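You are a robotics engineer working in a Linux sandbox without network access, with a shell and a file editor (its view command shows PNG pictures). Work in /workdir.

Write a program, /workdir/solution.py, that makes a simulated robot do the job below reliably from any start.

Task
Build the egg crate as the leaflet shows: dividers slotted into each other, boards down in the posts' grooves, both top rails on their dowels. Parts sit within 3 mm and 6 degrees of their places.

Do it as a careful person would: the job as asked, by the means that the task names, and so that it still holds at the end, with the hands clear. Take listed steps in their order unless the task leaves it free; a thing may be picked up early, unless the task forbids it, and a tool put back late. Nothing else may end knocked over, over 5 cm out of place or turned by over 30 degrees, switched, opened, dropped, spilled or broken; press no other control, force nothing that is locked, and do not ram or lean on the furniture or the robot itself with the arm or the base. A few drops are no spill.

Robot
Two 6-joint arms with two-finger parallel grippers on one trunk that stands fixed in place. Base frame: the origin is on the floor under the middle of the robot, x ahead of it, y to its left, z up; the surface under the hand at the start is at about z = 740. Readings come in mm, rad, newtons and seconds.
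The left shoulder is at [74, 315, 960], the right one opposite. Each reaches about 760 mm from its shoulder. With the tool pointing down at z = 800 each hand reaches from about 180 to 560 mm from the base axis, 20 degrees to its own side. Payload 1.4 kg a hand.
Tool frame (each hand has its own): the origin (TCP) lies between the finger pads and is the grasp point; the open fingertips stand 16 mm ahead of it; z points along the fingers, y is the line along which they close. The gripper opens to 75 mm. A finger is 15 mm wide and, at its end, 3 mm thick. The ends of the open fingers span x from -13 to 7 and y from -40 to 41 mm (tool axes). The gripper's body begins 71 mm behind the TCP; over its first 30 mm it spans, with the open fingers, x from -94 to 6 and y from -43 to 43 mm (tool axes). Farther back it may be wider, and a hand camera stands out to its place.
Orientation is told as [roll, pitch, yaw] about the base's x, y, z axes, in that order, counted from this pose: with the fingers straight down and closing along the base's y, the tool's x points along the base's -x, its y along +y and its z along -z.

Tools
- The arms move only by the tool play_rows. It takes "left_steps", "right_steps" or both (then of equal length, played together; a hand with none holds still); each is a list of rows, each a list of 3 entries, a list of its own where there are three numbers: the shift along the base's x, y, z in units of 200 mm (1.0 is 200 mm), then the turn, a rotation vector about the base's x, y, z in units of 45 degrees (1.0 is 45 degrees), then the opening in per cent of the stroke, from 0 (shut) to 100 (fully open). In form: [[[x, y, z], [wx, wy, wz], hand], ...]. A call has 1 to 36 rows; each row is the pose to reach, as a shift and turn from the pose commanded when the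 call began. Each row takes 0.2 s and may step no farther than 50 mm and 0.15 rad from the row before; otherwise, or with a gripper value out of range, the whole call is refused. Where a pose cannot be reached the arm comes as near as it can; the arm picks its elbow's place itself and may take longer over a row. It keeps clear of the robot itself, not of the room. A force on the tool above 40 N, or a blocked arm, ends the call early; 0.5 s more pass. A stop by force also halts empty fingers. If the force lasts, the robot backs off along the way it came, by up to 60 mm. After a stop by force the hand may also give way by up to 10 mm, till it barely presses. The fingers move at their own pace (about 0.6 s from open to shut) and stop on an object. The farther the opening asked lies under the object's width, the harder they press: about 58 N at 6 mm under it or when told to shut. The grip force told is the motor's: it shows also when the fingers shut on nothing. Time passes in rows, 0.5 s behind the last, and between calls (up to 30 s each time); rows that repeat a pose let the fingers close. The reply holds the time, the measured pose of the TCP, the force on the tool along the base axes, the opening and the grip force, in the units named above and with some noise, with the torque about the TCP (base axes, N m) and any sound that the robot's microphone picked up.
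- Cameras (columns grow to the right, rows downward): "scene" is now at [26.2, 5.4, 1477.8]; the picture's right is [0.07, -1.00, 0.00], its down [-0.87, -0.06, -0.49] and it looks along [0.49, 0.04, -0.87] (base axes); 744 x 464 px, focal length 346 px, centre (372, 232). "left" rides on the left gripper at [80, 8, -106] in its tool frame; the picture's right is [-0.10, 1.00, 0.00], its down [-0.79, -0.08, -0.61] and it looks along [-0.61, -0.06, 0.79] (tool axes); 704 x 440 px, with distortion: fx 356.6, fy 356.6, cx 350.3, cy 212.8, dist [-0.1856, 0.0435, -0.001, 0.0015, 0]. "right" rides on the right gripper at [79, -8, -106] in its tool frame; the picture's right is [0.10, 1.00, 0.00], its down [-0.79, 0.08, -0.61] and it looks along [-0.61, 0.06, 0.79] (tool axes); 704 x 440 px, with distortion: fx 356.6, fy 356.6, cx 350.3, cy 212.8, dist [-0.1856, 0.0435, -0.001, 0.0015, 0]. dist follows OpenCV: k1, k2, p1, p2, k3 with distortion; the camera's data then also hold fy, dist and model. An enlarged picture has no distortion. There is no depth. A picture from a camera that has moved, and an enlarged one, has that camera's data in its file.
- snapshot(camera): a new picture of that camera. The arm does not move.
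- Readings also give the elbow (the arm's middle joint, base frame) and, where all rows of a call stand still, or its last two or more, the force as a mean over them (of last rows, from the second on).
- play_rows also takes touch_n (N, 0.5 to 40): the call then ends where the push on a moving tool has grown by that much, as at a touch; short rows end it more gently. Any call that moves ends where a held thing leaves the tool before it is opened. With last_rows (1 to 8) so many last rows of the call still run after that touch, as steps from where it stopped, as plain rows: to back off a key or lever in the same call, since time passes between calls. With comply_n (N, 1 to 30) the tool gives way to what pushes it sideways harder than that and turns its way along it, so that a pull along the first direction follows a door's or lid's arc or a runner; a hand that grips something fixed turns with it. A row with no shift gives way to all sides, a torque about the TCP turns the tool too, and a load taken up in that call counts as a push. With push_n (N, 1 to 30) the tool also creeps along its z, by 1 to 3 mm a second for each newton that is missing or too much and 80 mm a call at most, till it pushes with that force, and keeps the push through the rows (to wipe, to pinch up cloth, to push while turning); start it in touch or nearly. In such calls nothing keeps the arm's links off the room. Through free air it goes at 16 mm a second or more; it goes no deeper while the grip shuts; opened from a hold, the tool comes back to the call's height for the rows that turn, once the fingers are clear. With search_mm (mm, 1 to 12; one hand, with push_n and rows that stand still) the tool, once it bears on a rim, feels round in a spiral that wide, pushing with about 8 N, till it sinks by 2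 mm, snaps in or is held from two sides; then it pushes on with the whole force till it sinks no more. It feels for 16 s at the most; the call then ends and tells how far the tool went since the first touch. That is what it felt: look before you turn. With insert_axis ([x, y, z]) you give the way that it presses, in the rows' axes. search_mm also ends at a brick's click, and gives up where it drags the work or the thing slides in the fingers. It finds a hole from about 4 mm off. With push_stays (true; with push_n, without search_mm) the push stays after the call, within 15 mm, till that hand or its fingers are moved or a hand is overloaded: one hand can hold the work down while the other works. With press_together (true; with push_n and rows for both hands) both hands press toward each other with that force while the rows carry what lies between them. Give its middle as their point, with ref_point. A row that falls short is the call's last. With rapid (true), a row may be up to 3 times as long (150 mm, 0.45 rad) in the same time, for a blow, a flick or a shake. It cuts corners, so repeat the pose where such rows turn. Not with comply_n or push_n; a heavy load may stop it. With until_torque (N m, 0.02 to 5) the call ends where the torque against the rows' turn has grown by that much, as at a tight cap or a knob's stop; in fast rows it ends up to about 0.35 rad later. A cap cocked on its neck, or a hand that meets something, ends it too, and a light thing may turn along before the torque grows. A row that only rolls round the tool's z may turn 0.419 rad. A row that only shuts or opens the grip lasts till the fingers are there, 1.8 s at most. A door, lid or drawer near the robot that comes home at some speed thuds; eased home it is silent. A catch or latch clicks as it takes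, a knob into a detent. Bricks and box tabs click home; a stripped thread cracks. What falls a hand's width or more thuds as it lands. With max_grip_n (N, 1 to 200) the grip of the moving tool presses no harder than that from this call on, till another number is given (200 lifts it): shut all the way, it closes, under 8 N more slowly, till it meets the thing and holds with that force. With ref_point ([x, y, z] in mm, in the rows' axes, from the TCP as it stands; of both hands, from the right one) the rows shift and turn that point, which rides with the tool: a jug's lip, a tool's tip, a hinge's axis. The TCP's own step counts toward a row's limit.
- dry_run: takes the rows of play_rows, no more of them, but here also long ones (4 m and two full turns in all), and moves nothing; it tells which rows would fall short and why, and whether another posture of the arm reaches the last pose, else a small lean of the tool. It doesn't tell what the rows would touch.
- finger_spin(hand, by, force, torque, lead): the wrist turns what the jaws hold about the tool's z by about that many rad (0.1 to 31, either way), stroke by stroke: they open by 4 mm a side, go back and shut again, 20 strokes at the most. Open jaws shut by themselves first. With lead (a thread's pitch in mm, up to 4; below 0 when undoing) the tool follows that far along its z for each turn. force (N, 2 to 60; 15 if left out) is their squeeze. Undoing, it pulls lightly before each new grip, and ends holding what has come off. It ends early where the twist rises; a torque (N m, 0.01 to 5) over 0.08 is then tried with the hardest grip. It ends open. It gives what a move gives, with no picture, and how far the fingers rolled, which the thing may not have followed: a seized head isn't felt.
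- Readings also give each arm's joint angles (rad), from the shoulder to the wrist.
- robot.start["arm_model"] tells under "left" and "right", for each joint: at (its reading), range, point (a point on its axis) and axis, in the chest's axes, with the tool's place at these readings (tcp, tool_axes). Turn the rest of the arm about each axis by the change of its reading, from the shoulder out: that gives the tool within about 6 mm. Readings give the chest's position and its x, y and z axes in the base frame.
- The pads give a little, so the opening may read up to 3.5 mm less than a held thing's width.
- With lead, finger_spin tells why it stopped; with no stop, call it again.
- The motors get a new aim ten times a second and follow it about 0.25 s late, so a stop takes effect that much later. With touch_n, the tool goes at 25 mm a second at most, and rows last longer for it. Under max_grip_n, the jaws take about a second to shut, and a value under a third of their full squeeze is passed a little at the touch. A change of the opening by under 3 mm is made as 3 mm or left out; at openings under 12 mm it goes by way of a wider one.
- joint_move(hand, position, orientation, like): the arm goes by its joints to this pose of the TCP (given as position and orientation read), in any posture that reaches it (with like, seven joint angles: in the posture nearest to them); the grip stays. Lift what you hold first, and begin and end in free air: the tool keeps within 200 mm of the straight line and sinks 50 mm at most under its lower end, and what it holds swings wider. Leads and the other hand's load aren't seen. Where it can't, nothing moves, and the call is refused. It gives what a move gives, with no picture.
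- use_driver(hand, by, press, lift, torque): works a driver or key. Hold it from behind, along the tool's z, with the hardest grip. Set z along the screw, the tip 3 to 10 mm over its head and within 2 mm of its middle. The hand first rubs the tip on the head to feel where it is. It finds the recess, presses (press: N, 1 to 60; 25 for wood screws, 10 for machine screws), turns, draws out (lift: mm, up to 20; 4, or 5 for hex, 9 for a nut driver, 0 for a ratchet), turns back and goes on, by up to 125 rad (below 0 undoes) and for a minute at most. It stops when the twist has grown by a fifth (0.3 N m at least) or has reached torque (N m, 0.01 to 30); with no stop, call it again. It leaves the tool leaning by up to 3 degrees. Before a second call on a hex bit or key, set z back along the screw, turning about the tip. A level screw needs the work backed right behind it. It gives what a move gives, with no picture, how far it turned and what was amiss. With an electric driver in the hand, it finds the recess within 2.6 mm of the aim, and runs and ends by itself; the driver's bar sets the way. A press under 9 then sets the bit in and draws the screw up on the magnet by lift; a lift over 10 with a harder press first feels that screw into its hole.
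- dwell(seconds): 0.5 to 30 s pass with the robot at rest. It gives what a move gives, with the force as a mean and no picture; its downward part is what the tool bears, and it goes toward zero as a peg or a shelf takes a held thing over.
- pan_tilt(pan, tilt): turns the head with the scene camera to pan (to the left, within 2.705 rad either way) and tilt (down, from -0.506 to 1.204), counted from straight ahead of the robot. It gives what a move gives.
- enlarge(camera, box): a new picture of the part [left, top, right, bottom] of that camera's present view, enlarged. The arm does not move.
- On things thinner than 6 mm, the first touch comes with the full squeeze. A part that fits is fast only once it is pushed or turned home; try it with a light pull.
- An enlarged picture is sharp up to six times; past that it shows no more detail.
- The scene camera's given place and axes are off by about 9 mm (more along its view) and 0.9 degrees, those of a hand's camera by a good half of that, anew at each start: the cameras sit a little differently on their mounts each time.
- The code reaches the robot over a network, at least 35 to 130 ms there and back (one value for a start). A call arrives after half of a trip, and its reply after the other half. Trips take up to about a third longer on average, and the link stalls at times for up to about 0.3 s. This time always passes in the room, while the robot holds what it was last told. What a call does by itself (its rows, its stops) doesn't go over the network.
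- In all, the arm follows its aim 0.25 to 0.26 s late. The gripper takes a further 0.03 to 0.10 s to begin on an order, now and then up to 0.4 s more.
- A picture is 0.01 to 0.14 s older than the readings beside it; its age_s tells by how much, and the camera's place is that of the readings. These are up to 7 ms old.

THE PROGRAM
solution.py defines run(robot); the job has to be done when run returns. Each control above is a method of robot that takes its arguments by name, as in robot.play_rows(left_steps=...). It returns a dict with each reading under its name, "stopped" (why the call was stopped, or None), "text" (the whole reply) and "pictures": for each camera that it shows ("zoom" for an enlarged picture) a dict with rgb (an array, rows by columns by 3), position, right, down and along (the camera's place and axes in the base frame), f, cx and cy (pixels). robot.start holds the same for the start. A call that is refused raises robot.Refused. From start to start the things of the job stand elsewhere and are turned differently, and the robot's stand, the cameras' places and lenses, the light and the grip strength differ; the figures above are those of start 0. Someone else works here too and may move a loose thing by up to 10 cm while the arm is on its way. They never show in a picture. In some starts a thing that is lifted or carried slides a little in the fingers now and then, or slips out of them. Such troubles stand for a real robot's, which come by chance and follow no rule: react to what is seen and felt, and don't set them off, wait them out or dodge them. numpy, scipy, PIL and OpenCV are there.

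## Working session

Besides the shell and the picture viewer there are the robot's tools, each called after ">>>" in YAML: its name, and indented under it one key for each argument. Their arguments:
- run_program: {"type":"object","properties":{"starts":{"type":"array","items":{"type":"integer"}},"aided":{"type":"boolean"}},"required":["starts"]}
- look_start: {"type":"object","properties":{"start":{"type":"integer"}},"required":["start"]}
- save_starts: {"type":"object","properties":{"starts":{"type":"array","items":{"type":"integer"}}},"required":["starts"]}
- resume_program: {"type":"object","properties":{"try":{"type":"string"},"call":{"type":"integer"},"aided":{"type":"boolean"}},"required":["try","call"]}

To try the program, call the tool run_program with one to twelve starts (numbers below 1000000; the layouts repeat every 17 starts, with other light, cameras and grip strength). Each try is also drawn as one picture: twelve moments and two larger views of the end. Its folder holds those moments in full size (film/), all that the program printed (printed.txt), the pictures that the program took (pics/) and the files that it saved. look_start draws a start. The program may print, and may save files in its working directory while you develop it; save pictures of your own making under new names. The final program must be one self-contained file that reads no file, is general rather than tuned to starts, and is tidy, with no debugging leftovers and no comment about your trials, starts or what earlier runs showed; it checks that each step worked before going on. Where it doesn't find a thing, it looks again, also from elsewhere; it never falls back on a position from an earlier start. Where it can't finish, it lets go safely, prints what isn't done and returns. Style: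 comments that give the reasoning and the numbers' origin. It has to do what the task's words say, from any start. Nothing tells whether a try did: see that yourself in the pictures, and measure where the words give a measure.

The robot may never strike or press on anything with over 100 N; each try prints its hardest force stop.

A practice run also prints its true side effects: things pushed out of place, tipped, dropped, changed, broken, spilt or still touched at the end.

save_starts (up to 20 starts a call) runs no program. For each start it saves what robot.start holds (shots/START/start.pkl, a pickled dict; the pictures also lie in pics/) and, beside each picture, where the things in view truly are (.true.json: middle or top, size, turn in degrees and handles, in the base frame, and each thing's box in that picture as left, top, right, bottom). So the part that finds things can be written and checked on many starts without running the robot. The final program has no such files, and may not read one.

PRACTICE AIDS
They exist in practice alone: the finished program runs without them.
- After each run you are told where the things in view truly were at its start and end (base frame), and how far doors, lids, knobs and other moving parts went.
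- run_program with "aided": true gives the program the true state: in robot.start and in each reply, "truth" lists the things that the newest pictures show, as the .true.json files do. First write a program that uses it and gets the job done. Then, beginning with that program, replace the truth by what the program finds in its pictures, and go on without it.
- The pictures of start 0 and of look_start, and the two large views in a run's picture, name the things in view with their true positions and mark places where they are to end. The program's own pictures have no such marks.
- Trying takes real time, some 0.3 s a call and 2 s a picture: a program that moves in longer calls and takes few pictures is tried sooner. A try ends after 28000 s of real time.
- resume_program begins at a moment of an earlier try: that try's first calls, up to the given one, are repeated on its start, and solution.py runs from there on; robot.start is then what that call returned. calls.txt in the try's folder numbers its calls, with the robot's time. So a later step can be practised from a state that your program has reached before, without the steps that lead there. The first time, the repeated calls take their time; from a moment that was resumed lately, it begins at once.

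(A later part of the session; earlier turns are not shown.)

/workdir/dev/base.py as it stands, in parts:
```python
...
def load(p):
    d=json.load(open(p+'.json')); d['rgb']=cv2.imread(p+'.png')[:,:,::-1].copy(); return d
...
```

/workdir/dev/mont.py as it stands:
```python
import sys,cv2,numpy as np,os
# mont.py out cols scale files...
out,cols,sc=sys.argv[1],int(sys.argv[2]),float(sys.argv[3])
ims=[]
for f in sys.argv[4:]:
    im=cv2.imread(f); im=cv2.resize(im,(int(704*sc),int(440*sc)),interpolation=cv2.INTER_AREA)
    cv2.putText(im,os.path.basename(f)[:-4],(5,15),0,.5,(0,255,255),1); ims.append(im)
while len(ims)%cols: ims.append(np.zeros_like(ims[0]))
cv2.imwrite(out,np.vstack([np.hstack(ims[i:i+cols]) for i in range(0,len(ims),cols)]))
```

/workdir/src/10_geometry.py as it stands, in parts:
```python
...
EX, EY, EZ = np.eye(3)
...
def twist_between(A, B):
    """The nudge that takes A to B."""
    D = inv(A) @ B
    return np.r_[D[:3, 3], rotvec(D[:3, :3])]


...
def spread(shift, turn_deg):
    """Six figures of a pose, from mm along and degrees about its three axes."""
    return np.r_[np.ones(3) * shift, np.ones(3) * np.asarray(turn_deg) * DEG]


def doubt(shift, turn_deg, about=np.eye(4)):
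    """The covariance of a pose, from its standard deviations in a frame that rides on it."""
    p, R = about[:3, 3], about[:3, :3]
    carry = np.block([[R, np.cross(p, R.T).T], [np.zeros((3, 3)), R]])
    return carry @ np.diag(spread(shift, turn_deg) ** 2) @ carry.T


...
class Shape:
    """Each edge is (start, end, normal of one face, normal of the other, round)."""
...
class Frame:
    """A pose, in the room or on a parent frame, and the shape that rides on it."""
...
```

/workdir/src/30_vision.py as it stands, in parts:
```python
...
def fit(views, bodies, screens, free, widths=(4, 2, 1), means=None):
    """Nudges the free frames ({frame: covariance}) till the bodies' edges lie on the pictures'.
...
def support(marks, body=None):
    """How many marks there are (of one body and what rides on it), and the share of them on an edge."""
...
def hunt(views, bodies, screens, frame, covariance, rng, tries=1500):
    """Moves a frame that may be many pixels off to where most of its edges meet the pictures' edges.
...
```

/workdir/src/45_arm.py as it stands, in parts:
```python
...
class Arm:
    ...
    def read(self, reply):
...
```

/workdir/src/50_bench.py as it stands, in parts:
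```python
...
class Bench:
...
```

```bash
cd /workdir && cut -c1-230 runs/016_start15/log.txt | head -120
```

```text
   0    0.0  prepare
   4    9.4   find_kit
  11   11.7   kit [('floor', '[308.7 19.9 -0.2]', '0.80'), ('short stand', '[328.5 301.8 -85.1]', '0.76'), ('long stand', '[480.9 -238.4 -114.5]', '0.75'), ('post block', '[567.7 258.4 -73.6]', '0.83'), ('top rail', '[313.6 -322.0
  13   19.0   fingers 0.7355371900826446 [0.1 -0.4 6.3 0.8 0.1 0.2]
  13   19.0   look#1 0.2s 971/0.89 hand[-8.1 -2.3 -1.5 -0.2 -2.7 6.3]
  15   23.4   look#2 0.3s 924/0.81 hand[3.1 -3.1 1.3 0.9 -0.8 -0.1]
  17   29.3   look#3 0.3s 959/0.82 hand[-1.6 1.4 0.4 -0.4 0.1 -0.0]
  17   29.3   park left
  20   37.3   fingers 0.6910569105691057 [-1.1 -4.7 6.7 0.7 -0.1 -0.1]
  20   37.3   look#4 0.2s 1011/0.81 hand[1.0 -0.8 -2.4 -1.9 0.1 4.9]
  22   41.9   look#5 0.3s 806/0.83 hand[-3.0 -1.9 0.2 -0.8 -1.1 0.0]
  24   47.8   look#6 0.2s 685/0.81 hand[1.5 -0.2 1.4 0.1 0.0 -0.0]
  24   47.8   park right
  25   52.1  left errors [-1.0 -0.2 -0.6 -0.7 0.3 4.8 0.0 0.0 -0.0 0.5 -0.0 -0.0] [1.9 -1.1 -1.5 -0.1 -0.2 -0.1] [0.3 -0.4 0.2 0.0 -0.9 0.3]
  25   52.1  right errors [-1.6 0.5 -0.0 0.8 2.3 3.0 0.0 0.0 0.0 0.4 -0.0 0.0] [3.0 -1.5 2.4 -0.3 -0.4 -0.1] [0.3 -0.3 -0.2 -0.1 -0.9 0.2]
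  25   52.1  watch right
  28   58.8   look#7 0.5s 775/0.83 906/0.89 hand[-0.1 0.1 1.4 -0.1 -0.0 0.1] floor 863/0.86[-0.4 -0.1 0.1]
  28   58.8  pick long divider
  28   58.8   grip left long divider 
  33   68.5    look#8 0.6s 840/0.80 500/0.75 hand[0.7 -0.7 -1.1 -0.2 0.0 0.1] long  274/0.87[0.0 0.1 0.0 0.2 -0.0 0.0]
  34   71.8    settle [1.0 -1.4 2.1 0.8 -0.1 -0.3] 0 pulses -> 0.96 [1.0 -1.4 2.1 0.8 -0.1 -0.3]
  36   71.8    look#9 0.5s 784/0.76 488/0.76 hand[0.0 -0.2 -0.2 0.0 0.0 0.0] long  286/0.79[0.0 0.1 0.0 0.1 -0.0 -0.0]
  38   76.3    settle [-0.1 -2.3 2.5 0.8 -0.0 0.0] 1 pulses -> 0.96 [0.4 1.5 -1.6 -0.5 0.2 0.1]
  40   76.3    look#10 0.6s 780/0.76 387/0.81 hand[-0.2 0.0 -0.0 0.0 -0.0 -0.0] long  294/0.85[0.1 -0.0 -0.0 -0.1 0.0 -0.0]
  42   79.7    settle [0.3 1.4 -1.6 -0.6 0.2 -0.0] 2 pulses -> 0.99 [-0.1 0.8 -1.1 -0.3 0.1 0.1]
  43   81.0   gripped 3.0 cost 0.3 q [-5.1 6.5 57.1 28.0 0.7 74.0]
  47   85.1   look#11 0.5s 704/0.78 391/0.74 hand[-0.2 0.1 0.1 0.0 -0.1 0.0] long  181/0.91[-0.1 0.2 0.1 0.3 -0.1 0.1]
  47   85.1  insert long divider [0.0 -26.0]
  50   95.2   pass_gate left long divider  
  53   95.2    look#12 0.7s 997/0.86 447/0.72 598/0.86 hand[-2.4 1.1 1.4 -0.3 0.0 -0.0] long  373/0.86[-0.1 -0.1 0.4 -0.1 0.1 -0.1] floor 813/0.82[1.4 -0.3 0.1] AT[1.1 3.8 23.5 0.5 0.5 -0.3]
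  58  103.5    settle [0.2 1.2 0.0 -0.3 0.2 -0.0] 4 pulses -> 0.70 [0.1 0.3 0.1 -0.1 0.2 -0.1]
  61  103.5    look#13 0.6s 922/0.87 436/0.71 567/0.88 hand[-0.5 0.3 -0.2 0.0 -0.1 -0.0] long  379/0.90[-0.1 -0.1 0.0 -0.1 -0.1 -0.0] floor 791/0.82[0.0 -0.0 0.0] AT[1.7 -1.0 13.6 -0.5 -0.3 0.1]
  62  105.9    settle [-0.3 0.6 -0.2 0.0 0.1 -0.1] 1 pulses -> 0.92 [-0.1 0.4 -0.3 0.1 0.1 -0.1]
  65  105.9    look#14 0.6s 917/0.87 436/0.74 564/0.87 hand[0.1 -0.0 0.1 0.0 -0.0 0.0] long  381/0.89[-0.1 -0.0 -0.0 -0.1 0.0 -0.0] floor 786/0.84[-0.1 0.1 0.0] AT[1.3 -1.4 13.7 -0.7 -0.2 0.1]
  66  108.2    swing [10.4] [-1.2 10.1 0.2 -1.1 1.0 -0.3]
  67  109.9    lowered [3.6 2.5] -> [0.1 -0.1 -0.0 -0.2 0.1 0.0]
  70  109.9    look#15 0.6s 862/0.88 449/0.75 598/0.83 hand[-0.2 0.3 0.1 -0.1 -0.1 0.0] long  363/0.83[0.1 -0.0 -0.0 -0.0 -0.1 -0.0] floor 870/0.84[-0.1 -0.0 0.0] AT[0.6 0.2 3.9 -0.2 -0.1 -0.0]
  70  109.9   lowered [0.8 1.0] -> [0.6 0.2 0.9 -0.2 -0.1 -0.0]
  73  109.9   look#16 0.6s 864/0.88 446/0.75 600/0.83 hand[0.0 -0.0 0.0 -0.0 -0.0 0.0] long  364/0.83[-0.1 -0.0 -0.0 -0.0 0.0 -0.0] floor 869/0.84[-0.0 0.0 -0.0] AT[0.5 0.2 3.8 -0.2 -0.1 -0.1]
  75  114.5   settle [-0.5 0.4 -1.3 0.2 -0.1 0.1] 2 pulses -> 0.69 [-0.2 0.2 -1.4 0.2 -0.0 0.1]
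  78  114.5   look#17 0.6s 863/0.86 449/0.70 599/0.85 hand[0.2 -0.3 -0.0 0.1 0.0 0.0] long  364/0.83[-0.2 -0.0 0.0 0.0 0.1 -0.0] floor 874/0.82[0.2 0.1 0.0] AT[-0.4 -0.5 3.9 -0.3 0.1 -0.1]
  79  117.4   lowered [4.1 3.8] -> [-0.7 -0.0 1.0 -0.1 0.3 -0.1]
  83  118.6   look#18 0.6s 834/0.88 446/0.71 600/0.86 hand[0.1 -0.0 -0.1 0.0 0.0 0.0] long  363/0.86[0.1 -0.0 0.1 -0.0 -0.1 0.0] floor 878/0.83[0.0 -0.1 0.0] AT[-0.9 0.1 1.1 -0.1 0.2 -0.1]
  83  118.6   let_go left 
  88  123.5   look#19 0.6s 1128/0.88 462/0.73 664/0.84 hand[-0.4 0.0 0.3 0.1 -0.0 -0.0] long  488/0.82[0.0 -0.0 -0.7 7.2 -0.2 0.1] floor 1371/0.84[0.1 -0.0 -0.0] AT[-0.9 0.1 0.4 7.1 0.0 0.0]
  88  123.5  watch right
  88  123.5  pick long divider
  88  123.5   grip left long divider 
  94  134.6    look#20 0.6s 929/0.80 628/0.62 hand[0.1 0.0 -0.4 0.1 -0.0 0.0] long  305/0.90[0.0 -0.0 0.0 0.2 -0.0 0.1]
  96  139.0    settle [1.2 -1.0 2.5 0.6 0.2 -0.1] 1 pulses -> 0.26 [-1.0 0.2 0.0 0.0 0.1 -0.1]
  98  139.0    look#21 0.5s 898/0.73 581/0.61 hand[-0.9 -0.4 -0.1 0.1 -0.1 0.2] long  287/0.79[0.1 -0.0 -0.0 -0.1 -0.0 -0.0]
 100  143.3    settle [-1.4 -2.4 1.8 0.5 0.1 0.4] 1 pulses -> 0.38 [0.1 -0.6 -0.1 -0.1 0.1 -0.0]
 102  143.3    look#22 0.6s 809/0.64 475/0.66 hand[-0.0 0.5 -0.0 -0.0 -0.2 -0.3] long  292/0.81[0.3 -0.1 0.1 -0.0 -0.0 -0.1]
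 102  143.3    settle [0.3 -0.2 -0.1 -0.2 -0.0 -0.4] 0 pulses -> 0.43 [0.3 -0.2 -0.1 -0.2 -0.0 -0.4]
 103  145.5   gripped 3.0 cost 0.3 q [-3.3 13.6 48.6 29.5 0.7 75.3]
 107  149.6   look#23 0.3s 804/0.70 546/0.60 hand[0.9 -0.4 -0.1 0.1 0.1 -0.1] long  177/0.91[1.7 0.2 0.1 0.4 -0.2 0.1]
 107  149.6  insert long divider [0.0 26.0]
 110  159.4   pass_gate left long divider  
 113  159.4    look#24 0.9s 1173/0.81 656/0.63 790/0.74 hand[-0.3 -0.4 0.4 0.0 0.1 0.0] long  319/0.86[-0.2 -0.2 0.4 -0.2 -0.1 -0.1] floor 1396/0.68[1.1 -1.1 -0.0] AT[-0.6 3.5 25.0 0.3 0.5 0.1]
 114  162.8    settle [-0.4 -0.1 -0.8 -0.0 0.3 -0.2] 0 pulses -> 0.84 [-0.4 -0.1 -0.8 -0.0 0.3 -0.2]
 117  162.8    look#25 0.7s 1079/0.81 622/0.63 792/0.74 hand[-0.2 -0.2 -0.1 -0.0 -0.1 0.1] long  306/0.84[0.0 -0.1 -0.1 -0.1 -0.0 -0.0] floor 1370/0.69[0.1 -0.0 0.0] AT[2.0 -1.8 14.2 -0.5 -0.3 0.1]
 118  165.3    swing [12.4] [-0.2 13.0 0.6 -2.6 0.5 0.7]
 119  166.9    lowered [3.1 1.7] -> [-0.0 -0.6 0.4 -0.1 0.1 0.0]
 122  166.9    look#26 0.7s 1028/0.80 648/0.67 777/0.73 hand[-0.5 0.7 0.1 -0.1 -0.0 -0.0] long  302/0.82[0.1 -0.0 -0.1 -0.0 -0.0 -0.0] floor 1435/0.70[-0.0 -0.0 -0.0] AT[0.7 0.1 4.2 -0.0 0.0 0.0]
 122  166.9   lowered [1.3 1.2] -> [0.7 0.1 1.2 -0.0 0.0 0.0]
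 125  166.9   look#27 0.7s 1027/0.81 653/0.68 781/0.75 hand[-0.1 -0.0 -0.0 -0.0 -0.0 0.0] long  304/0.83[-0.2 -0.0 -0.0 -0.0 0.0 -0.0] floor 1441/0.72[0.0 -0.0 0.0] AT[0.6 0.1 4.2 -0.0 0.0 -0.0]
 129  174.3   settle [-0.6 0.1 -1.7 0.0 0.0 0.0] 4 pulses -> 0.90 [-0.4 0.2 -1.6 -0.0 0.1 -0.1]
 132  174.3   look#28 0.7s 1020/0.79 651/0.68 779/0.73 hand[0.0 -0.4 -0.1 0.1 -0.0 0.0] long  304/0.83[-0.2 -0.0 -0.0 0.0 0.1 -0.0] floor 1434/0.70[0.1 0.1 0.0] AT[0.0 -0.3 4.1 -0.1 0.2 0.0]
 133  177.2   lowered [4.4 3.9] -> [-0.2 -0.4 0.9 -0.0 0.2 -0.0]
 137  178.5   look#29 0.7s 1012/0.81 640/0.67 772/0.75 hand[0.0 0.2 0.1 -0.0 0.0 -0.0] long  302/0.82[0.2 -0.0 0.1 -0.0 -0.1 0.0] floor 1444/0.71[0.1 -0.1 0.0] AT[-0.1 -0.1 0.8 -0.0 0.1 0.0]
 137  178.5   let_go left 
 142  183.3   look#30 0.7s 1385/0.80 673/0.65 816/0.75 hand[-0.5 -0.0 0.0 0.1 -0.0 0.0] long  430/0.81[0.1 0.1 -0.6 0.1 -0.2 0.1] floor 1859/0.73[0.0 0.0 -0.0] AT[-0.1 0.1 0.2 0.0 -0.0 0.1]
 142  183.3  watch left
 146  192.9   look#31 0.5s 776/0.82 1140/0.84 hand[0.3 0.6 -0.3 -0.2 -0.1 -0.1] floor 1038/0.83[-2.1 -0.0 0.0]
 146  192.9  pick cross divider
 146  192.9   grip right cross divider 
 151  200.0    look#32 0.6s 1211/0.74 442/0.83 hand[-2.9 -5.1 1.3 -0.0 -0.1 0.0] cross 252/0.84[0.1 0.5 0.3 0.0 -0.0 0.0]
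 152  202.9    settle [0.7 0.4 1.2 -0.3 0.2 0.1] 0 pulses -> 0.50 [0.7 0.4 1.2 -0.3 0.2 0.1]
 154  202.9    look#33 0.5s 1149/0.75 388/0.85 hand[0.1 -0.7 0.3 0.0 0.1 0.1] cross 259/0.91[0.1 0.0 0.2 0.1 0.0 -0.1]
 155  205.7    settle [1.1 0.9 0.6 -0.2 0.1 0.1] 0 pulses -> 0.61 [1.1 0.9 0.6 -0.2 0.1 0.1]
 157  205.7    look#34 0.5s 1081/0.76 294/0.88 hand[-0.4 -0.4 0.3 -0.0 0.0 0.1] cross 235/0.86[0.0 -0.1 0.1 0.3 -0.0 0.1]
 157  205.7    settle [0.8 0.1 1.1 -0.5 0.1 0.3] 0 pulses -> 0.89 [0.8 0.1 1.1 -0.5 0.1 0.3]
 158  207.8   gripped 3.0 cost 0.1 q [18.8 31.6 17.4 35.3 3.5 -51.0]
 162  211.5   look#35 0.4s 1072/0.78 327/0.94 hand[0.0 -0.1 -0.0 0.0 0.0 -0.0] cross 209/0.94[0.2 0.3 0.6 0.3 -0.2 -0.2]
 162  211.5  insert cross divider [0.0 0.0]
 165  219.0   pass_gate right cross divider  
 168  219.0    look#36 0.8s 1235/0.72 677/0.76 191/0.86 hand[0.8 -0.6 -3.8 0.2 -0.1 0.0] cross 130/0.72[0.5 -0.1 -0.1 -0.0 0.0 0.1] floor 1296/0.72[0.6 0.1 -0.2] AT[4.9 -2.8 67.9 -0.2 -0.1 -1.6]
 171  224.9    settle [1.9 1.3 0.6 -0.4 0.4 0.4] 2 pulses -> 0.79 [0.2 0.2 1.0 -0.2 0.1 -0.2]
 174  224.9    look#37 0.7s 1245/0.73 694/0.77 224/0.86 hand[0.4 -1.0 0.1 0.1 0.0 -0.0] cross 151/0.75[0.5 -0.0 -0.5 0.0 -0.5 0.0] floor 1317/0.73[-0.1 -0.0 -0.0] AT[0.7 0.9 51.7 0.3 -0.1 -0.8]
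 177  229.8    settle [0.7 -0.7 1.4 -0.0 0.6 0.1] 3 pulses -> 0.95 [-0.3 -0.1 0.7 -0.1 0.3 0.6]
 180  229.8    look#38 0.7s 1243/0.74 706/0.78 216/0.91 hand[0.0 0.2 0.0 -0.0 -0.0 0.0] cross 155/0.79[-0.1 -0.0 -0.5 0.0 -0.1 0.0] floor 1315/0.75[0.3 0.1 0.1] AT[-0.4 -0.3 52.2 0.1 0.1 -1.4]
 182  233.6    settle [-0.3 0.1 1.2 -0.2 0.3 0.3] 2 pulses -> 0.35 [-0.2 -0.1 0.2 -0.3 0.4 -0.1]
 185  233.6    look#39 0.7s 1244/0.74 708/0.77 228/0.90 hand[-0.2 -0.1 -0.1 0.0 -0.0 -0.0] cross 166/0.79[-0.0 -0.0 0.1 0.0 0.1 0.0] floor 1317/0.75[-0.2 -0.1 -0.1] AT[-0.4 0.0 53.3 0.1 0.1 -0.8]
 186  236.1    swing [9.4] [0.2 11.5 -0.3 0.2 -0.4 0.4]
 186  236.1    lowered [1.4 2.1] -> [1.2 -0.9 1.8 -0.5 -0.8 0.1]
 189  236.1    look#40 0.7s 1225/0.74 696/0.77 244/0.87 hand[0.0 -0.2 0.0 0.0 0.0 -0.0] cross 178/0.81[-0.2 -0.0 -0.2 0.0 0.1 -0.0] floor 1310/0.73[0.0 0.0 -0.0] AT[1.9 -1.5 45.5 -0.5 -0.6 -0.8]
 190  239.6   lowered [16.7 17.3] -> [0.2 -0.2 -0.6 -0.2 -0.2 0.5]
 190  239.6   pass_gate right cross divider  
 193  239.6    look#41 0.8s 1185/0.74 657/0.75 255/0.88 hand[0.1 -0.2 0.2 0.0 0.0 0.1] cross 161/0.80[0.2 -0.0 0.1 -0.0 -0.2 0.0] floor 1288/0.72[0.2 0.1 0.1] AT[1.9 -1.2 27.9 -0.2 -0.4 -1.4]
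 195  243.3    settle [1.2 0.5 -0.8 -0.6 0.8 -0.5] 2 pulses -> 0.98 [-0.3 -0.3 -0.5 -0.3 0.5 -0.1]
 198  243.3    look#42 0.8s 1181/0.75 656/0.76 244/0.85 hand[-0.1 0.1 0.1 -0.0 0.0 0.0] cross 146/0.77[-0.1 -0.0 0.1 -0.0 0.1 0.0] floor 1285/0.73[0.0 -0.1 -0.0] AT[-0.1 -0.2 27.9 0.0 0.1 -1.9]
 199  245.9    swing [10.4] [-0.4 5.3 -0.0 0.8 0.5 -0.9]
 200  247.1    swing [5.1] [-0.3 -0.2 0.4 -0.6 -0.6 0.8]
 201  248.3    swing [5.1] [-0.3 0.1 -0.1 0.1 0.0 -0.3]
 204  252.9    lowered [6.2 6.6] -> [0.9 -0.4 6.4 -0.2 -0.5 -0.1]
 207  252.9    look#43 0.7s 1104/0.78 652/0.75 246/0.82 hand[0.0 -0.2 0.0 0.0 0.0 0.0] cross 153/0.79[-0.2 -0.0 0.3 -0.0 0.2 -0.0] floor 1218/0.75[-0.2 -0.0 -0.0] AT[2.1 -0.9 24.7 -0.2 -0.3 -1.9]
 211  255.8    look#44 0.7s 1154/0.76 655/0.75 249/0.88 hand[0.0 0.0 0.2 -0.0 0.0 0.0] cross 153/0.86[0.2 -0.0 -0.4 -0.0 -0.3 0.0] floor 1275/0.73[0.2 0.0 -0.0] AT[2.8 -1.2 24.6 -0.3 -0.7 -1.9]
 222  270.9    settle [2.2 0.3 2.2 -0.7 1.1 -0.7] 11 pulses -> 0.84 [-0.7 -0.6 -0.0 -0.2 0.4 -0.0]
 225  270.9    look#45 0.7s 1182/0.76 646/0.75 245/0.85 hand[-0.3 0.3 0.0 -0.1 -0.0 0.0] cross 139/0.78[-0.5 0.0 0.4 0.0 0.4 -0.0] floor 1293/0.74[0.1 0.0 0.0] AT[-1.1 -0.3 27.9 0.1 0.5 -2.7]
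 233  282.1    settle [-1.1 0.2 -0.4 -0.2 -0.1 0.2] 8 pulses -> 0.75 [0.2 0.1 0.0 -0.2 0.2 -0.1]
 236  282.1    look#46 0.7s 1175/0.73 645/0.76 250/0.79 hand[-0.0 -0.2 -0.1 0.0 -0.0 -0.0] cross 130/0.69[-0.0 0.0 0.5 0.0 0.2 0.0] floor 1300/0.72[-0.3 -0.1 -0.1] AT[0.3 0.3 27.8 0.2 0.4 -2.3]
 237  284.6    swing [10.2] [-0.1 4.9 -0.5 0.5 -0.2 0.6]
 238  285.8    swing [5.6] [0.2 0.1 -0.1 0.0 -0.0 0.2]
 239  287.1    swing [5.6] [-0.8 -0.4 0.6 -0.2 0.1 -0.8]
 242  291.2    lowered [6.8 6.8] -> [0.7 0.6 6.5 0.1 -0.1 -0.0]
 245  291.2    look#47 0.7s 1102/0.76 650/0.72 244/0.80 hand[0.2 -0.0 -0.2 0.0 0.0 -0.0] cross 131/0.74[0.2 0.0 0.0 -0.0 -0.2 -0.0] floor 1244/0.73[0.2 0.0 0.0] AT[2.5 0.1 24.7 0.1 -0.4 -2.9]
 249  294.1    look#48 0.8s 1150/0.74 668/0.75 233/0.76 hand[0.2 0.2 0.2 -0.0 0.0 0.0] cross 136/0.71[0.4 -0.0 0.0 -0.0 -0.3 0.0] floor 1297/0.72[-0.1 -0.0 -0.0] AT[3.5 -0.4 25.5 -0.0 -0.8 -2.8]
 257  305.3    settle [2.1 0.8 1.3 -0.3 1.3 0.4] 8 pulses -> 0.70 [-0.3 0.2 -0.0 -0.2 0.6 -0.1]
 260  305.3    look#49 0.8s 1170/0.68 666/0.62 248/0.71 hand[-0.3 0.1 -0.2 -0.0 -0.1 -0.1] cross 136/0.72[-0.2 0.0 0.4 0.0 0.2 -0.0] floor 1307/0.61[0.1 -0.1 -0.0] AT[0.2 0.2 28.0 0.2 0.2 -2.4]
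 272  321.7    settle [-1.1 0.7 -0.5 -0.3 0.3 -0.9] 12 pulses -> 1.33 [-0.5 0.1 -0.6 -0.1 0.6 -1.0]
```

```bash
cd /workdir && grep -n "AT\|let_go\|fingers\|END" runs/016_start7/log.txt | sed 's/ hand\[[^]]*\]//; s/ floor.*AT/ AT/' | cut -c1-170; python3 dev/mont.py dev/a.png 1 0.85 runs/016_start15/look018.jpg runs/016_start15/look019.jpg runs/016_start15/look043.jpg
```

```text
4:  13   17.6   fingers 0.8174603174603174 [4.0 1.1 12.3 0.8 0.2 0.2]
9:  20   35.0   fingers 0.5391304347826087 [0.8 3.5 -1.6 0.4 -0.0 -0.0]
30:  56   92.0    look#12 0.7s 627/0.86 807/0.90 519/0.50 long  244/0.82[1.5 -0.2 -1.6 -0.0 -0.8 0.2] AT[6.1 5.3 20.3 0.3 -0.7 0.5]
32:  67  102.9    look#13 0.6s 640/0.50 850/0.89 513/0.52 long  272/0.89[0.3 -0.0 -0.1 0.0 0.3 -0.1] AT[2.3 -2.3 13.6 -1.1 0.4 0.0]
34:  82  117.7    look#14 0.6s 624/0.50 860/0.90 513/0.54 long  274/0.89[0.3 -0.0 0.0 0.0 -0.1 -0.0] AT[2.7 -0.7 12.9 -0.8 0.3 0.2]
36:  97  132.5    look#15 0.6s 632/0.51 858/0.90 512/0.54 long  275/0.90[-0.2 -0.0 -0.1 -0.0 -0.1 0.0] AT[2.2 -1.0 13.2 -1.0 0.1 0.3]
40: 103  137.4    look#16 0.6s 574/0.52 902/0.90 502/0.54 long  297/0.86[-0.1 0.0 -0.3 0.0 -0.1 -0.0] AT[1.5 0.3 2.6 -0.2 -0.0 0.0]
42: 106  137.4   look#17 0.6s 574/0.52 905/0.91 502/0.53 long  300/0.88[-0.0 -0.0 0.0 0.0 -0.0 -0.0] AT[1.5 0.3 2.6 -0.2 -0.1 0.0]
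44: 112  142.7   look#18 0.6s 578/0.53 892/0.90 514/0.54 long  312/0.89[0.0 -0.0 -0.1 0.0 0.0 0.0] AT[0.4 -0.5 2.0 -0.3 0.2 -0.0]
46: 116  144.8   look#19 0.6s 575/0.53 861/0.90 524/0.58 long  301/0.92[0.2 0.0 0.3 0.0 -0.1 -0.0] AT[1.8 -0.5 0.7 -0.4 -0.2 0.0]
47: 116  144.8   let_go left 
48: 121  149.0   look#20 0.6s 787/0.50 938/0.90 525/0.55 long  400/0.84[-0.0 0.3 -0.5 0.1 0.2 0.1] AT[1.8 -0.2 0.2 -0.3 0.0 0.1]
62: 150  185.0    look#25 0.7s 696/0.77 1061/0.88 499/0.58 long  162/0.87[1.0 -0.0 0.3 -0.0 -1.4 0.0] AT[-0.6 2.5 26.1 0.1 -1.1 0.1]
64: 155  189.0    look#26 0.7s 668/0.77 1111/0.90 512/0.55 long  169/0.88[0.4 0.0 0.3 0.0 -0.6 0.0] AT[1.5 -1.1 14.1 -0.4 -1.4 0.1]
66: 162  194.6    look#27 0.6s 669/0.76 1116/0.89 514/0.55 long  174/0.84[-0.9 0.1 0.5 -0.0 0.7 -0.0] AT[0.3 -0.7 14.2 -0.4 -0.7 -0.1]
68: 169  200.1    look#28 0.7s 671/0.78 1112/0.89 512/0.56 long  169/0.88[0.4 -0.0 -0.3 0.0 -0.3 0.0] AT[1.6 -1.2 13.8 -0.5 -1.2 -0.1]
71: 174  203.8    look#29 0.7s 649/0.78 1116/0.90 524/0.56 long  184/0.83[0.1 -0.0 -0.1 -0.0 -0.1 0.0] AT[-2.4 0.3 4.6 0.1 0.2 -0.1]
73: 177  203.8   look#30 0.7s 648/0.78 1121/0.89 527/0.56 long  185/0.83[0.1 -0.0 -0.2 -0.0 0.0 0.0] AT[-2.3 0.3 4.4 0.1 0.2 -0.1]
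75: 182  208.0   look#31 0.7s 644/0.75 1121/0.90 523/0.56 long  183/0.83[0.2 -0.0 -0.5 0.0 0.1 0.0] AT[0.2 0.5 3.3 0.2 -0.3 0.0]
77: 187  211.8   look#32 0.7s 645/0.76 1135/0.90 524/0.54 long  184/0.82[-0.4 -0.0 -0.1 0.0 0.5 0.0] AT[0.4 0.1 2.6 0.1 -0.0 0.0]
79: 192  215.5   look#33 0.7s 638/0.76 1130/0.89 527/0.53 long  176/0.84[0.1 0.0 0.1 0.0 -0.2 -0.0] AT[1.3 -0.3 2.2 0.0 -0.4 0.0]
81: 197  219.3   look#34 0.7s 639/0.77 1126/0.89 520/0.54 long  166/0.87[0.4 0.0 -0.1 -0.0 -0.9 -0.0] AT[1.5 -0.2 1.3 0.1 -1.2 -0.0]
83: 197  219.3  END real 294 s
```

View /workdir/dev/a.png

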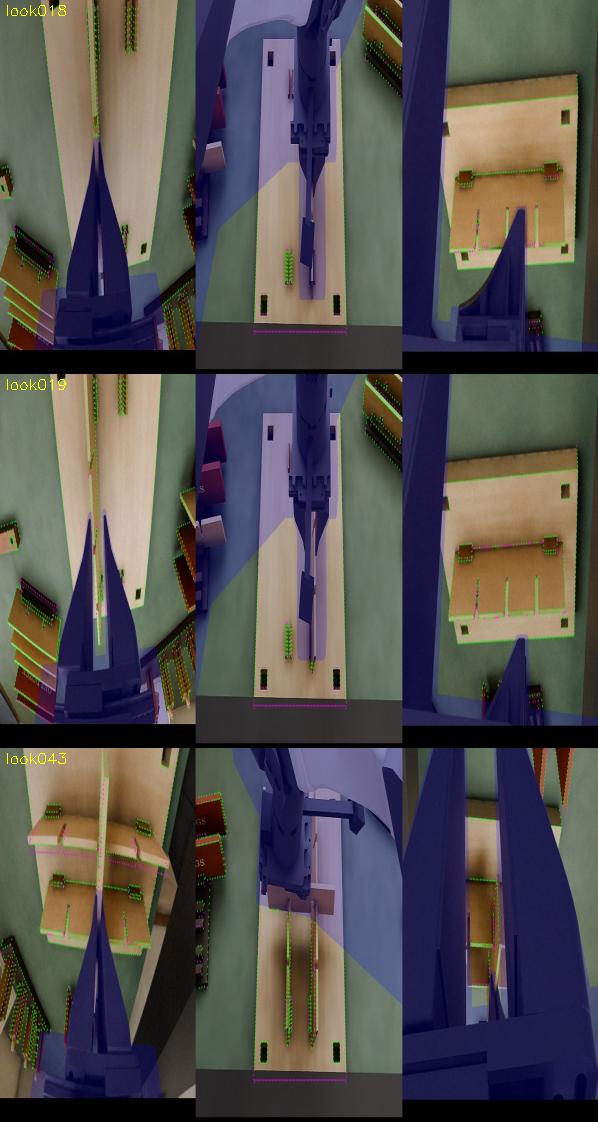

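```bash
cd /workdir && cat > dev/st.py <<'E'
import sys,cv2,numpy as np
# st.py run scale n1 n2 ... : stack look overlays
d=sys.argv[1]; s=float(sys.argv[2]); ims=[]
import glob
d=glob.glob('/workdir/runs/'+d.replace('/','_start'))[0]
for n in sys.argv[3:]:
    im=cv2.resize(cv2.imread(d+'/look%03d.jpg'%int(n)),None,fx=s,fy=s,interpolation=cv2.INTER_AREA); cv2.putText(im,n,(3,18),0,.6,(0,255,255),2); ims.append(im)
W=max(i.shape[1] for i in ims)
cv2.imwrite('/workdir/dev/a.png',np.vstack([cv2.copyMakeBorder(i,0,0,0,W-i.shape[1],0) for i in ims]))
E
python3 dev/st.py 016/15 0.9 19 43; cp dev/a.png dev/b.png;  python3 dev/st.py 016/7 0.9 13 33
```

```text
(no output)
```

View /workdir/dev/b.png

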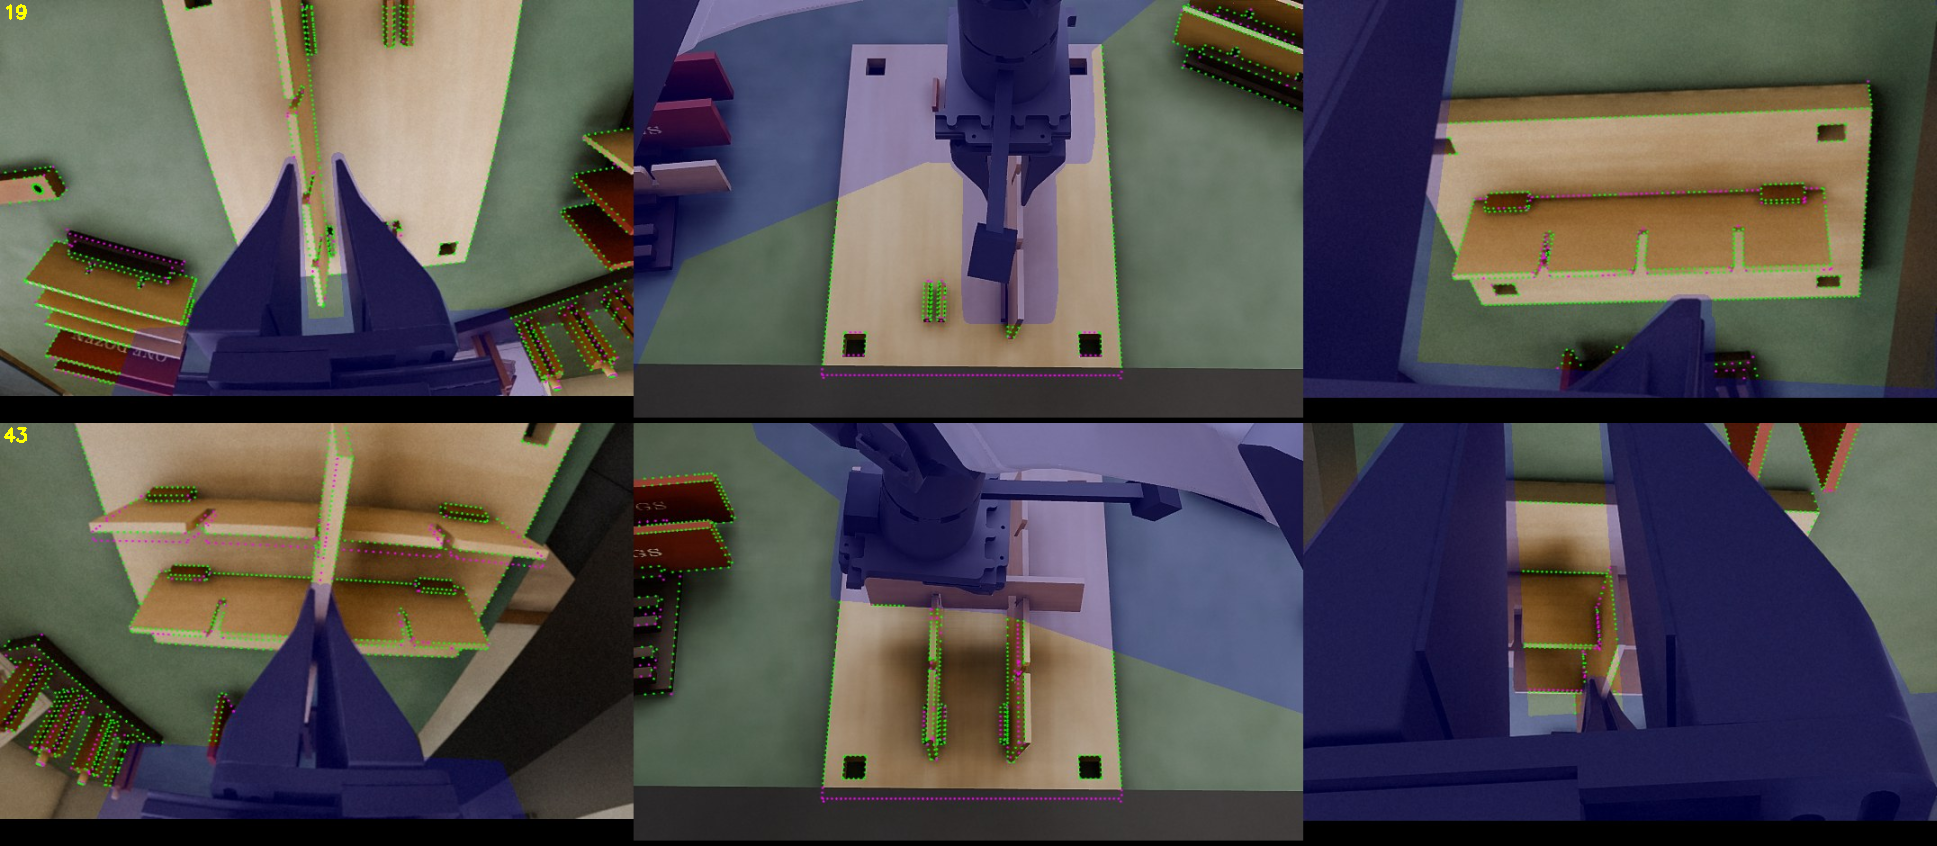

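View /workdir/dev/a.png

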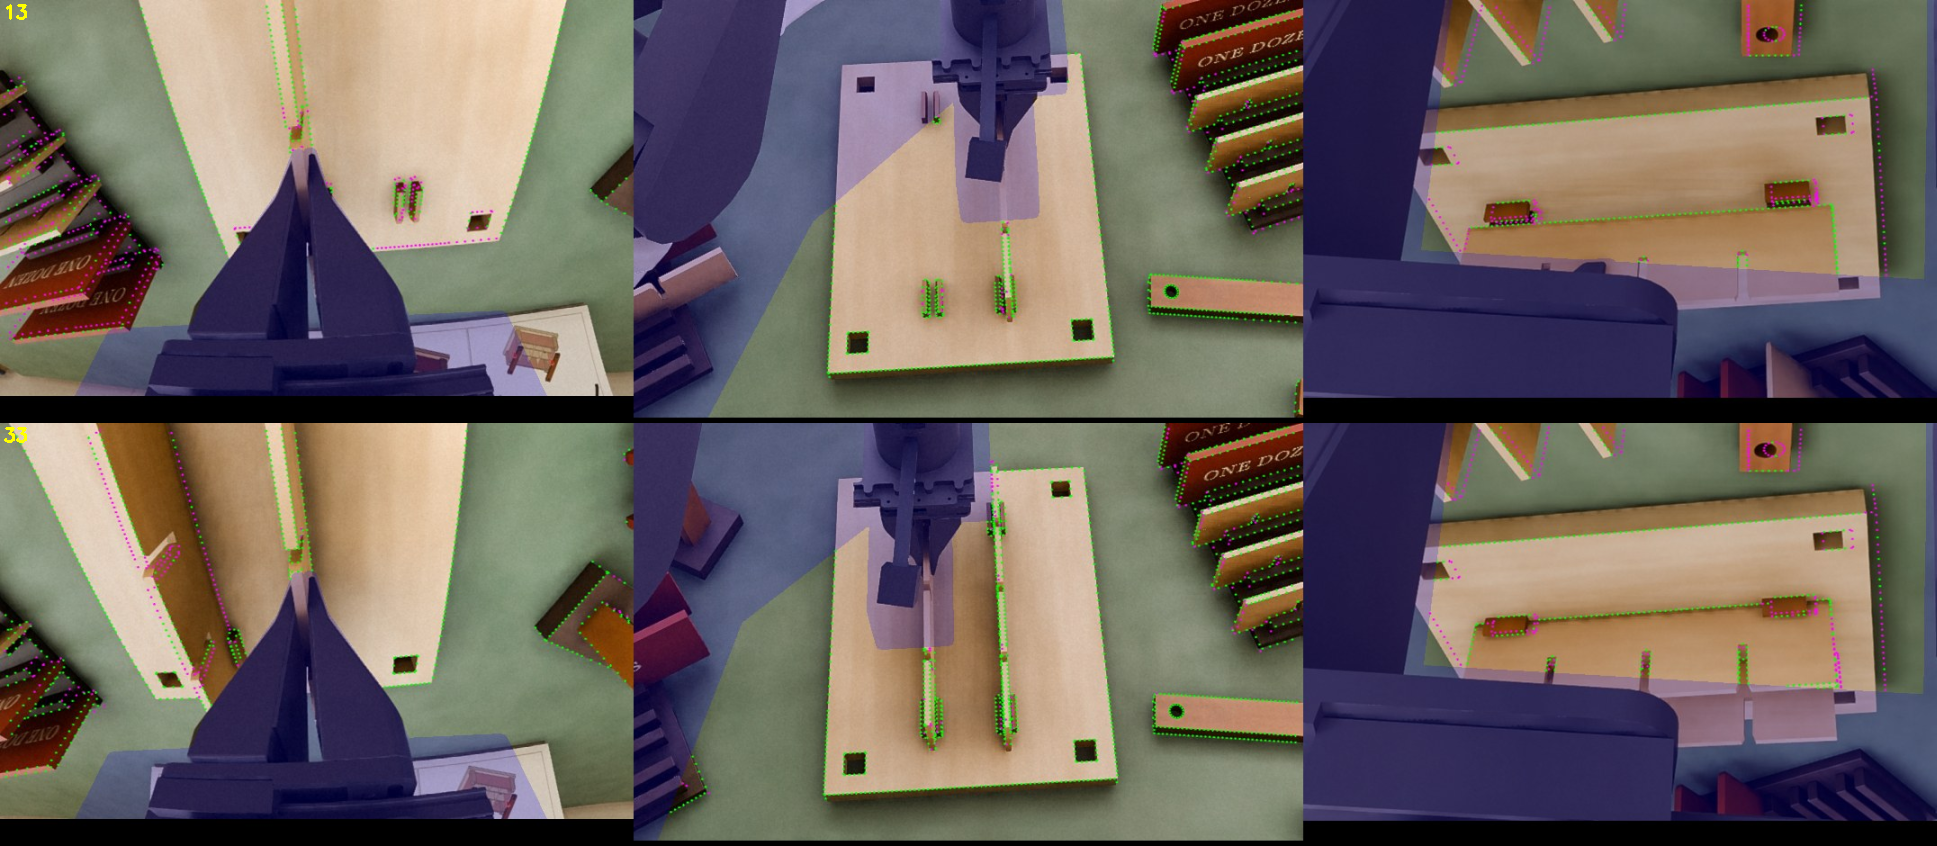

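```bash
cd /workdir && head -32 runs/016_start7/log.txt | cut -c1-250; python3 dev/st.py 016/7 0.8 7 12
```

```text
   0    0.0  prepare
   4    8.4   find_kit
  11   10.7   kit [('floor', '[357.0 36.5 3.1]', '0.91'), ('short stand', '[267.4 300.7 -60.0]', '0.79'), ('long stand', '[442.8 -210.2 -72.6]', '0.81'), ('post block', '[468.4 334.0 -114.5]', '0.86'), ('top rail', '[279.9 -192.5 86.0]', '0.99'), ('t
  13   17.6   fingers 0.8174603174603174 [4.0 1.1 12.3 0.8 0.2 0.2]
  13   17.6   look#1 0.2s 1097/0.84 hand[17.6 -15.0 -0.9 -0.3 -5.9 -2.9]
  15   22.0   look#2 0.3s 1053/0.88 hand[6.0 -0.9 4.6 1.3 0.0 -0.1]
  17   27.6   look#3 0.3s 742/0.83 hand[2.1 0.5 1.5 -0.4 -0.1 0.2]
  17   27.6   park left
  20   35.0   fingers 0.5391304347826087 [0.8 3.5 -1.6 0.4 -0.0 -0.0]
  20   35.0   look#4 0.2s 1028/0.83 hand[10.8 7.9 -1.2 -1.2 -1.4 2.5]
  22   39.5   look#5 0.3s 645/0.86 hand[0.5 -4.9 0.7 0.8 -0.3 -0.1]
  24   45.2   look#6 0.2s 760/0.79 hand[1.5 -0.2 0.4 0.1 -0.3 -0.0]
  24   45.2   park right
  25   49.3  left errors [1.0 -1.1 -1.1 -2.7 0.8 -1.6 0.0 0.0 -0.0 0.5 -0.0 -0.0] [-38.7 -8.2 -5.3 0.2 -0.0 0.1] [1.6 0.1 -0.1 0.4 -1.0 -0.1]
  25   49.3  right errors [-0.0 0.5 -0.7 -1.0 1.7 2.2 0.0 -0.0 -0.0 0.4 -0.0 -0.0] [-17.4 -3.4 -0.1 -0.2 -0.1 -0.0] [1.0 -1.1 -0.2 0.4 -0.0 0.2]
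  25   49.3  watch right
  28   55.5   look#7 0.5s 707/0.86 1139/0.92 hand[1.7 -0.7 -0.1 0.0 0.1 -0.2] floor 803/0.95[-1.3 0.0 0.0]
  28   55.5  pick long divider
  28   55.5   grip left long divider 
  33   64.0    look#8 0.5s 929/0.83 257/0.72 hand[1.2 -1.9 -1.6 0.1 -0.3 -0.1] long  186/0.82[0.0 0.1 0.0 0.1 -0.0 -0.0]
  35   67.8    settle [1.4 -1.7 2.5 0.5 0.6 -0.4] 1 pulses -> 0.87 [-1.3 0.5 -2.1 -0.4 -0.4 0.1]
  37   67.8    look#9 0.4s 904/0.84 241/0.77 hand[0.1 0.7 0.3 -0.1 -0.1 0.0] long  201/0.88[0.1 -0.2 0.1 -0.1 -0.0 0.0]
  38   70.5    settle [1.6 -1.0 2.4 0.3 0.6 0.0] 0 pulses -> 1.00 [1.6 -1.0 2.4 0.3 0.6 0.0]
  40   70.5    look#10 0.6s 799/0.80 138/0.97 hand[0.1 -0.5 -0.5 0.1 -0.1 0.0] long  201/0.86[-0.1 -0.0 0.0 -0.2 0.0 -0.0]
  45   77.1    settle [1.6 -1.6 1.9 0.1 0.5 0.1] 5 pulses -> 0.24 [-0.1 0.2 0.2 -0.3 -0.1 -0.2]
  46   78.2   gripped 3.1 cost 0.3 q [-21.1 13.6 48.6 33.1 0.2 41.4]
  50   82.3   look#11 0.4s 807/0.79 110/0.50 hand[0.4 0.1 -0.1 -0.0 0.0 -0.1] long  91/0.96[-0.8 -0.1 1.9 0.2 0.7 0.1]
  50   82.3  insert long divider [0.0 -26.0]
  53   92.0   pass_gate left long divider  
  56   92.0    look#12 0.7s 627/0.86 807/0.90 519/0.50 hand[-2.1 2.2 2.7 -0.2 -0.1 -0.3] long  244/0.82[1.5 -0.2 -1.6 -0.0 -0.8 0.2] floor 753/0.81[0.1 0.4 -0.1] AT[6.1 5.3 20.3 0.3 -0.7 0.5]
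  64  102.9    settle [-3.4 2.1 -1.6 0.2 -0.2 -0.5] 7 pulses -> 0.81 [-0.5 0.8 0.2 0.6 0.7 -0.3]
  67  102.9    look#13 0.6s 640/0.50 850/0.89 513/0.52 hand[-0.6 -1.2 -0.1 0.2 -0.1 0.1] long  272/0.89[0.3 -0.0 -0.1 0.0 0.3 -0.1] floor 750/0.72[0.1 0.1 0.1] AT[2.3 -2.3 13.6 -1.1 0.4 0.0]
```

View /workdir/dev/a.png

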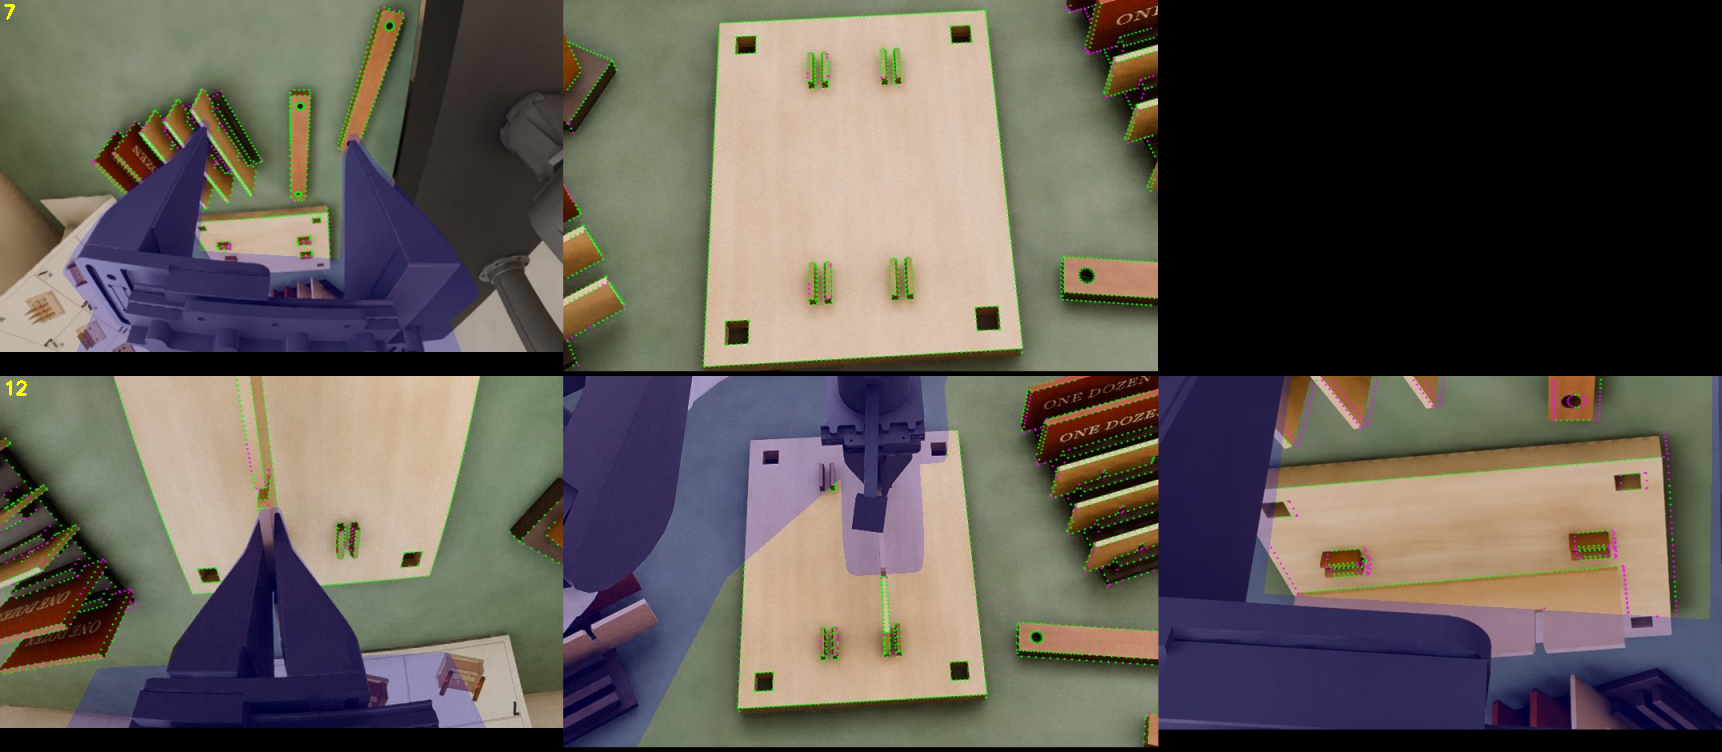

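```bash
cd /workdir && cat > dev/t16.py <<'E'
exec(open('dev/base.py').read())
class R: pass
B=[]
for i in range(17):
    r=R(); r.start=pickle.load(open(f'shots/{i}/start.pkl','rb')); B.append(Bench(r))
def trial(lines,label,rotsd=0.3):
    D=[]
    for b in B:
        for a in b.arms:
            sh=Shape()
            for side in(-1,1):
                for line in lines:
                    l=(np.array(line,float)+(0,a.width/2,0))*(1,side,1); sh.edges+=[(p,q,EX,EX,False) for p,q in zip(l,l[1:])]
            v=b.wide[a.name]; g=a.camera.local; F=Frame(np.eye(4),sh,a.hand); L=doubt(4,rotsd)
            hunt([v],[F],[],a.camera,L,b.rng,500); m,_=fit([v],[F],[],{a.camera:L},(3,1.5,1),{a.camera:g})
            D.append(np.r_[twist_between(g,a.camera.local)/spread(1,1),support(m)[1]]); a.camera.local=g
    D=np.array(D); print(label,D.mean(0),D.std(0))
trial([[(7,2,16),(7,6,-11),(7,21.5,-52)],[(7,0,16),(-7,0,16),(-28,0,-11),(-52,0,-40)]],'old')
trial([[(7,2,16),(7,6,-11),(7,21.5,-52)],[(7,0,16),(-7,0,16),(-28,0,-11)]],'short')
trial([[(7,2,16),(7,6,-11)],[(7,0,16),(-7,0,16),(-28,0,-11)]],'tips')
trial([[(7,2.6,16),(7,6.6,-11),(7,22,-52)],[(7,0,16),(-7,0,16),(-28,0,-11)]],'thick')
E
python3 dev/t16.py; python3 - <<'E'
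import cv2,numpy as np
ims=[cv2.resize(cv2.imread(f'/workdir/shots/{i}/pics/000_left.png')[150:330,380:560],None,fx=4,fy=4,interpolation=cv2.INTER_CUBIC) for i in (1,4)]
cv2.imwrite('/workdir/dev/a.png',np.hstack([cv2.convertScaleAbs(np.sqrt(i.astype(float))*16) for i in ims]))
E
ls runs/016_start7/pics | head -20
```

```text
old [0.62 1.48 3.15 0.61 0.02 0.01 0.71] [3.26 3.57 5.46 0.19 0.11 0.18 0.1 ]
short [ 0.77  1.51  3.18  0.59  0.02 -0.01  0.84] [3.22 3.59 5.76 0.15 0.11 0.2  0.11]
tips [ 0.78 -0.65  3.15  0.1   0.02  0.01  0.87] [3.09 3.02 5.33 0.06 0.08 0.11 0.12]
thick [0.85 0.92 2.94 0.49 0.03 0.01 0.74] [3.14 3.64 5.56 0.16 0.1  0.18 0.12]
000_left.json
000_left.png
000_right.json
000_right.png
000_scene.json
000_scene.png
008_scene.json
008_scene.png
009_zoom.json
009_zoom.png
010_zoom.json
010_zoom.png
011_zoom.json
011_zoom.png
012_zoom.json
012_zoom.png
015_left.json
015_left.png
017_left.json
017_left.png
```

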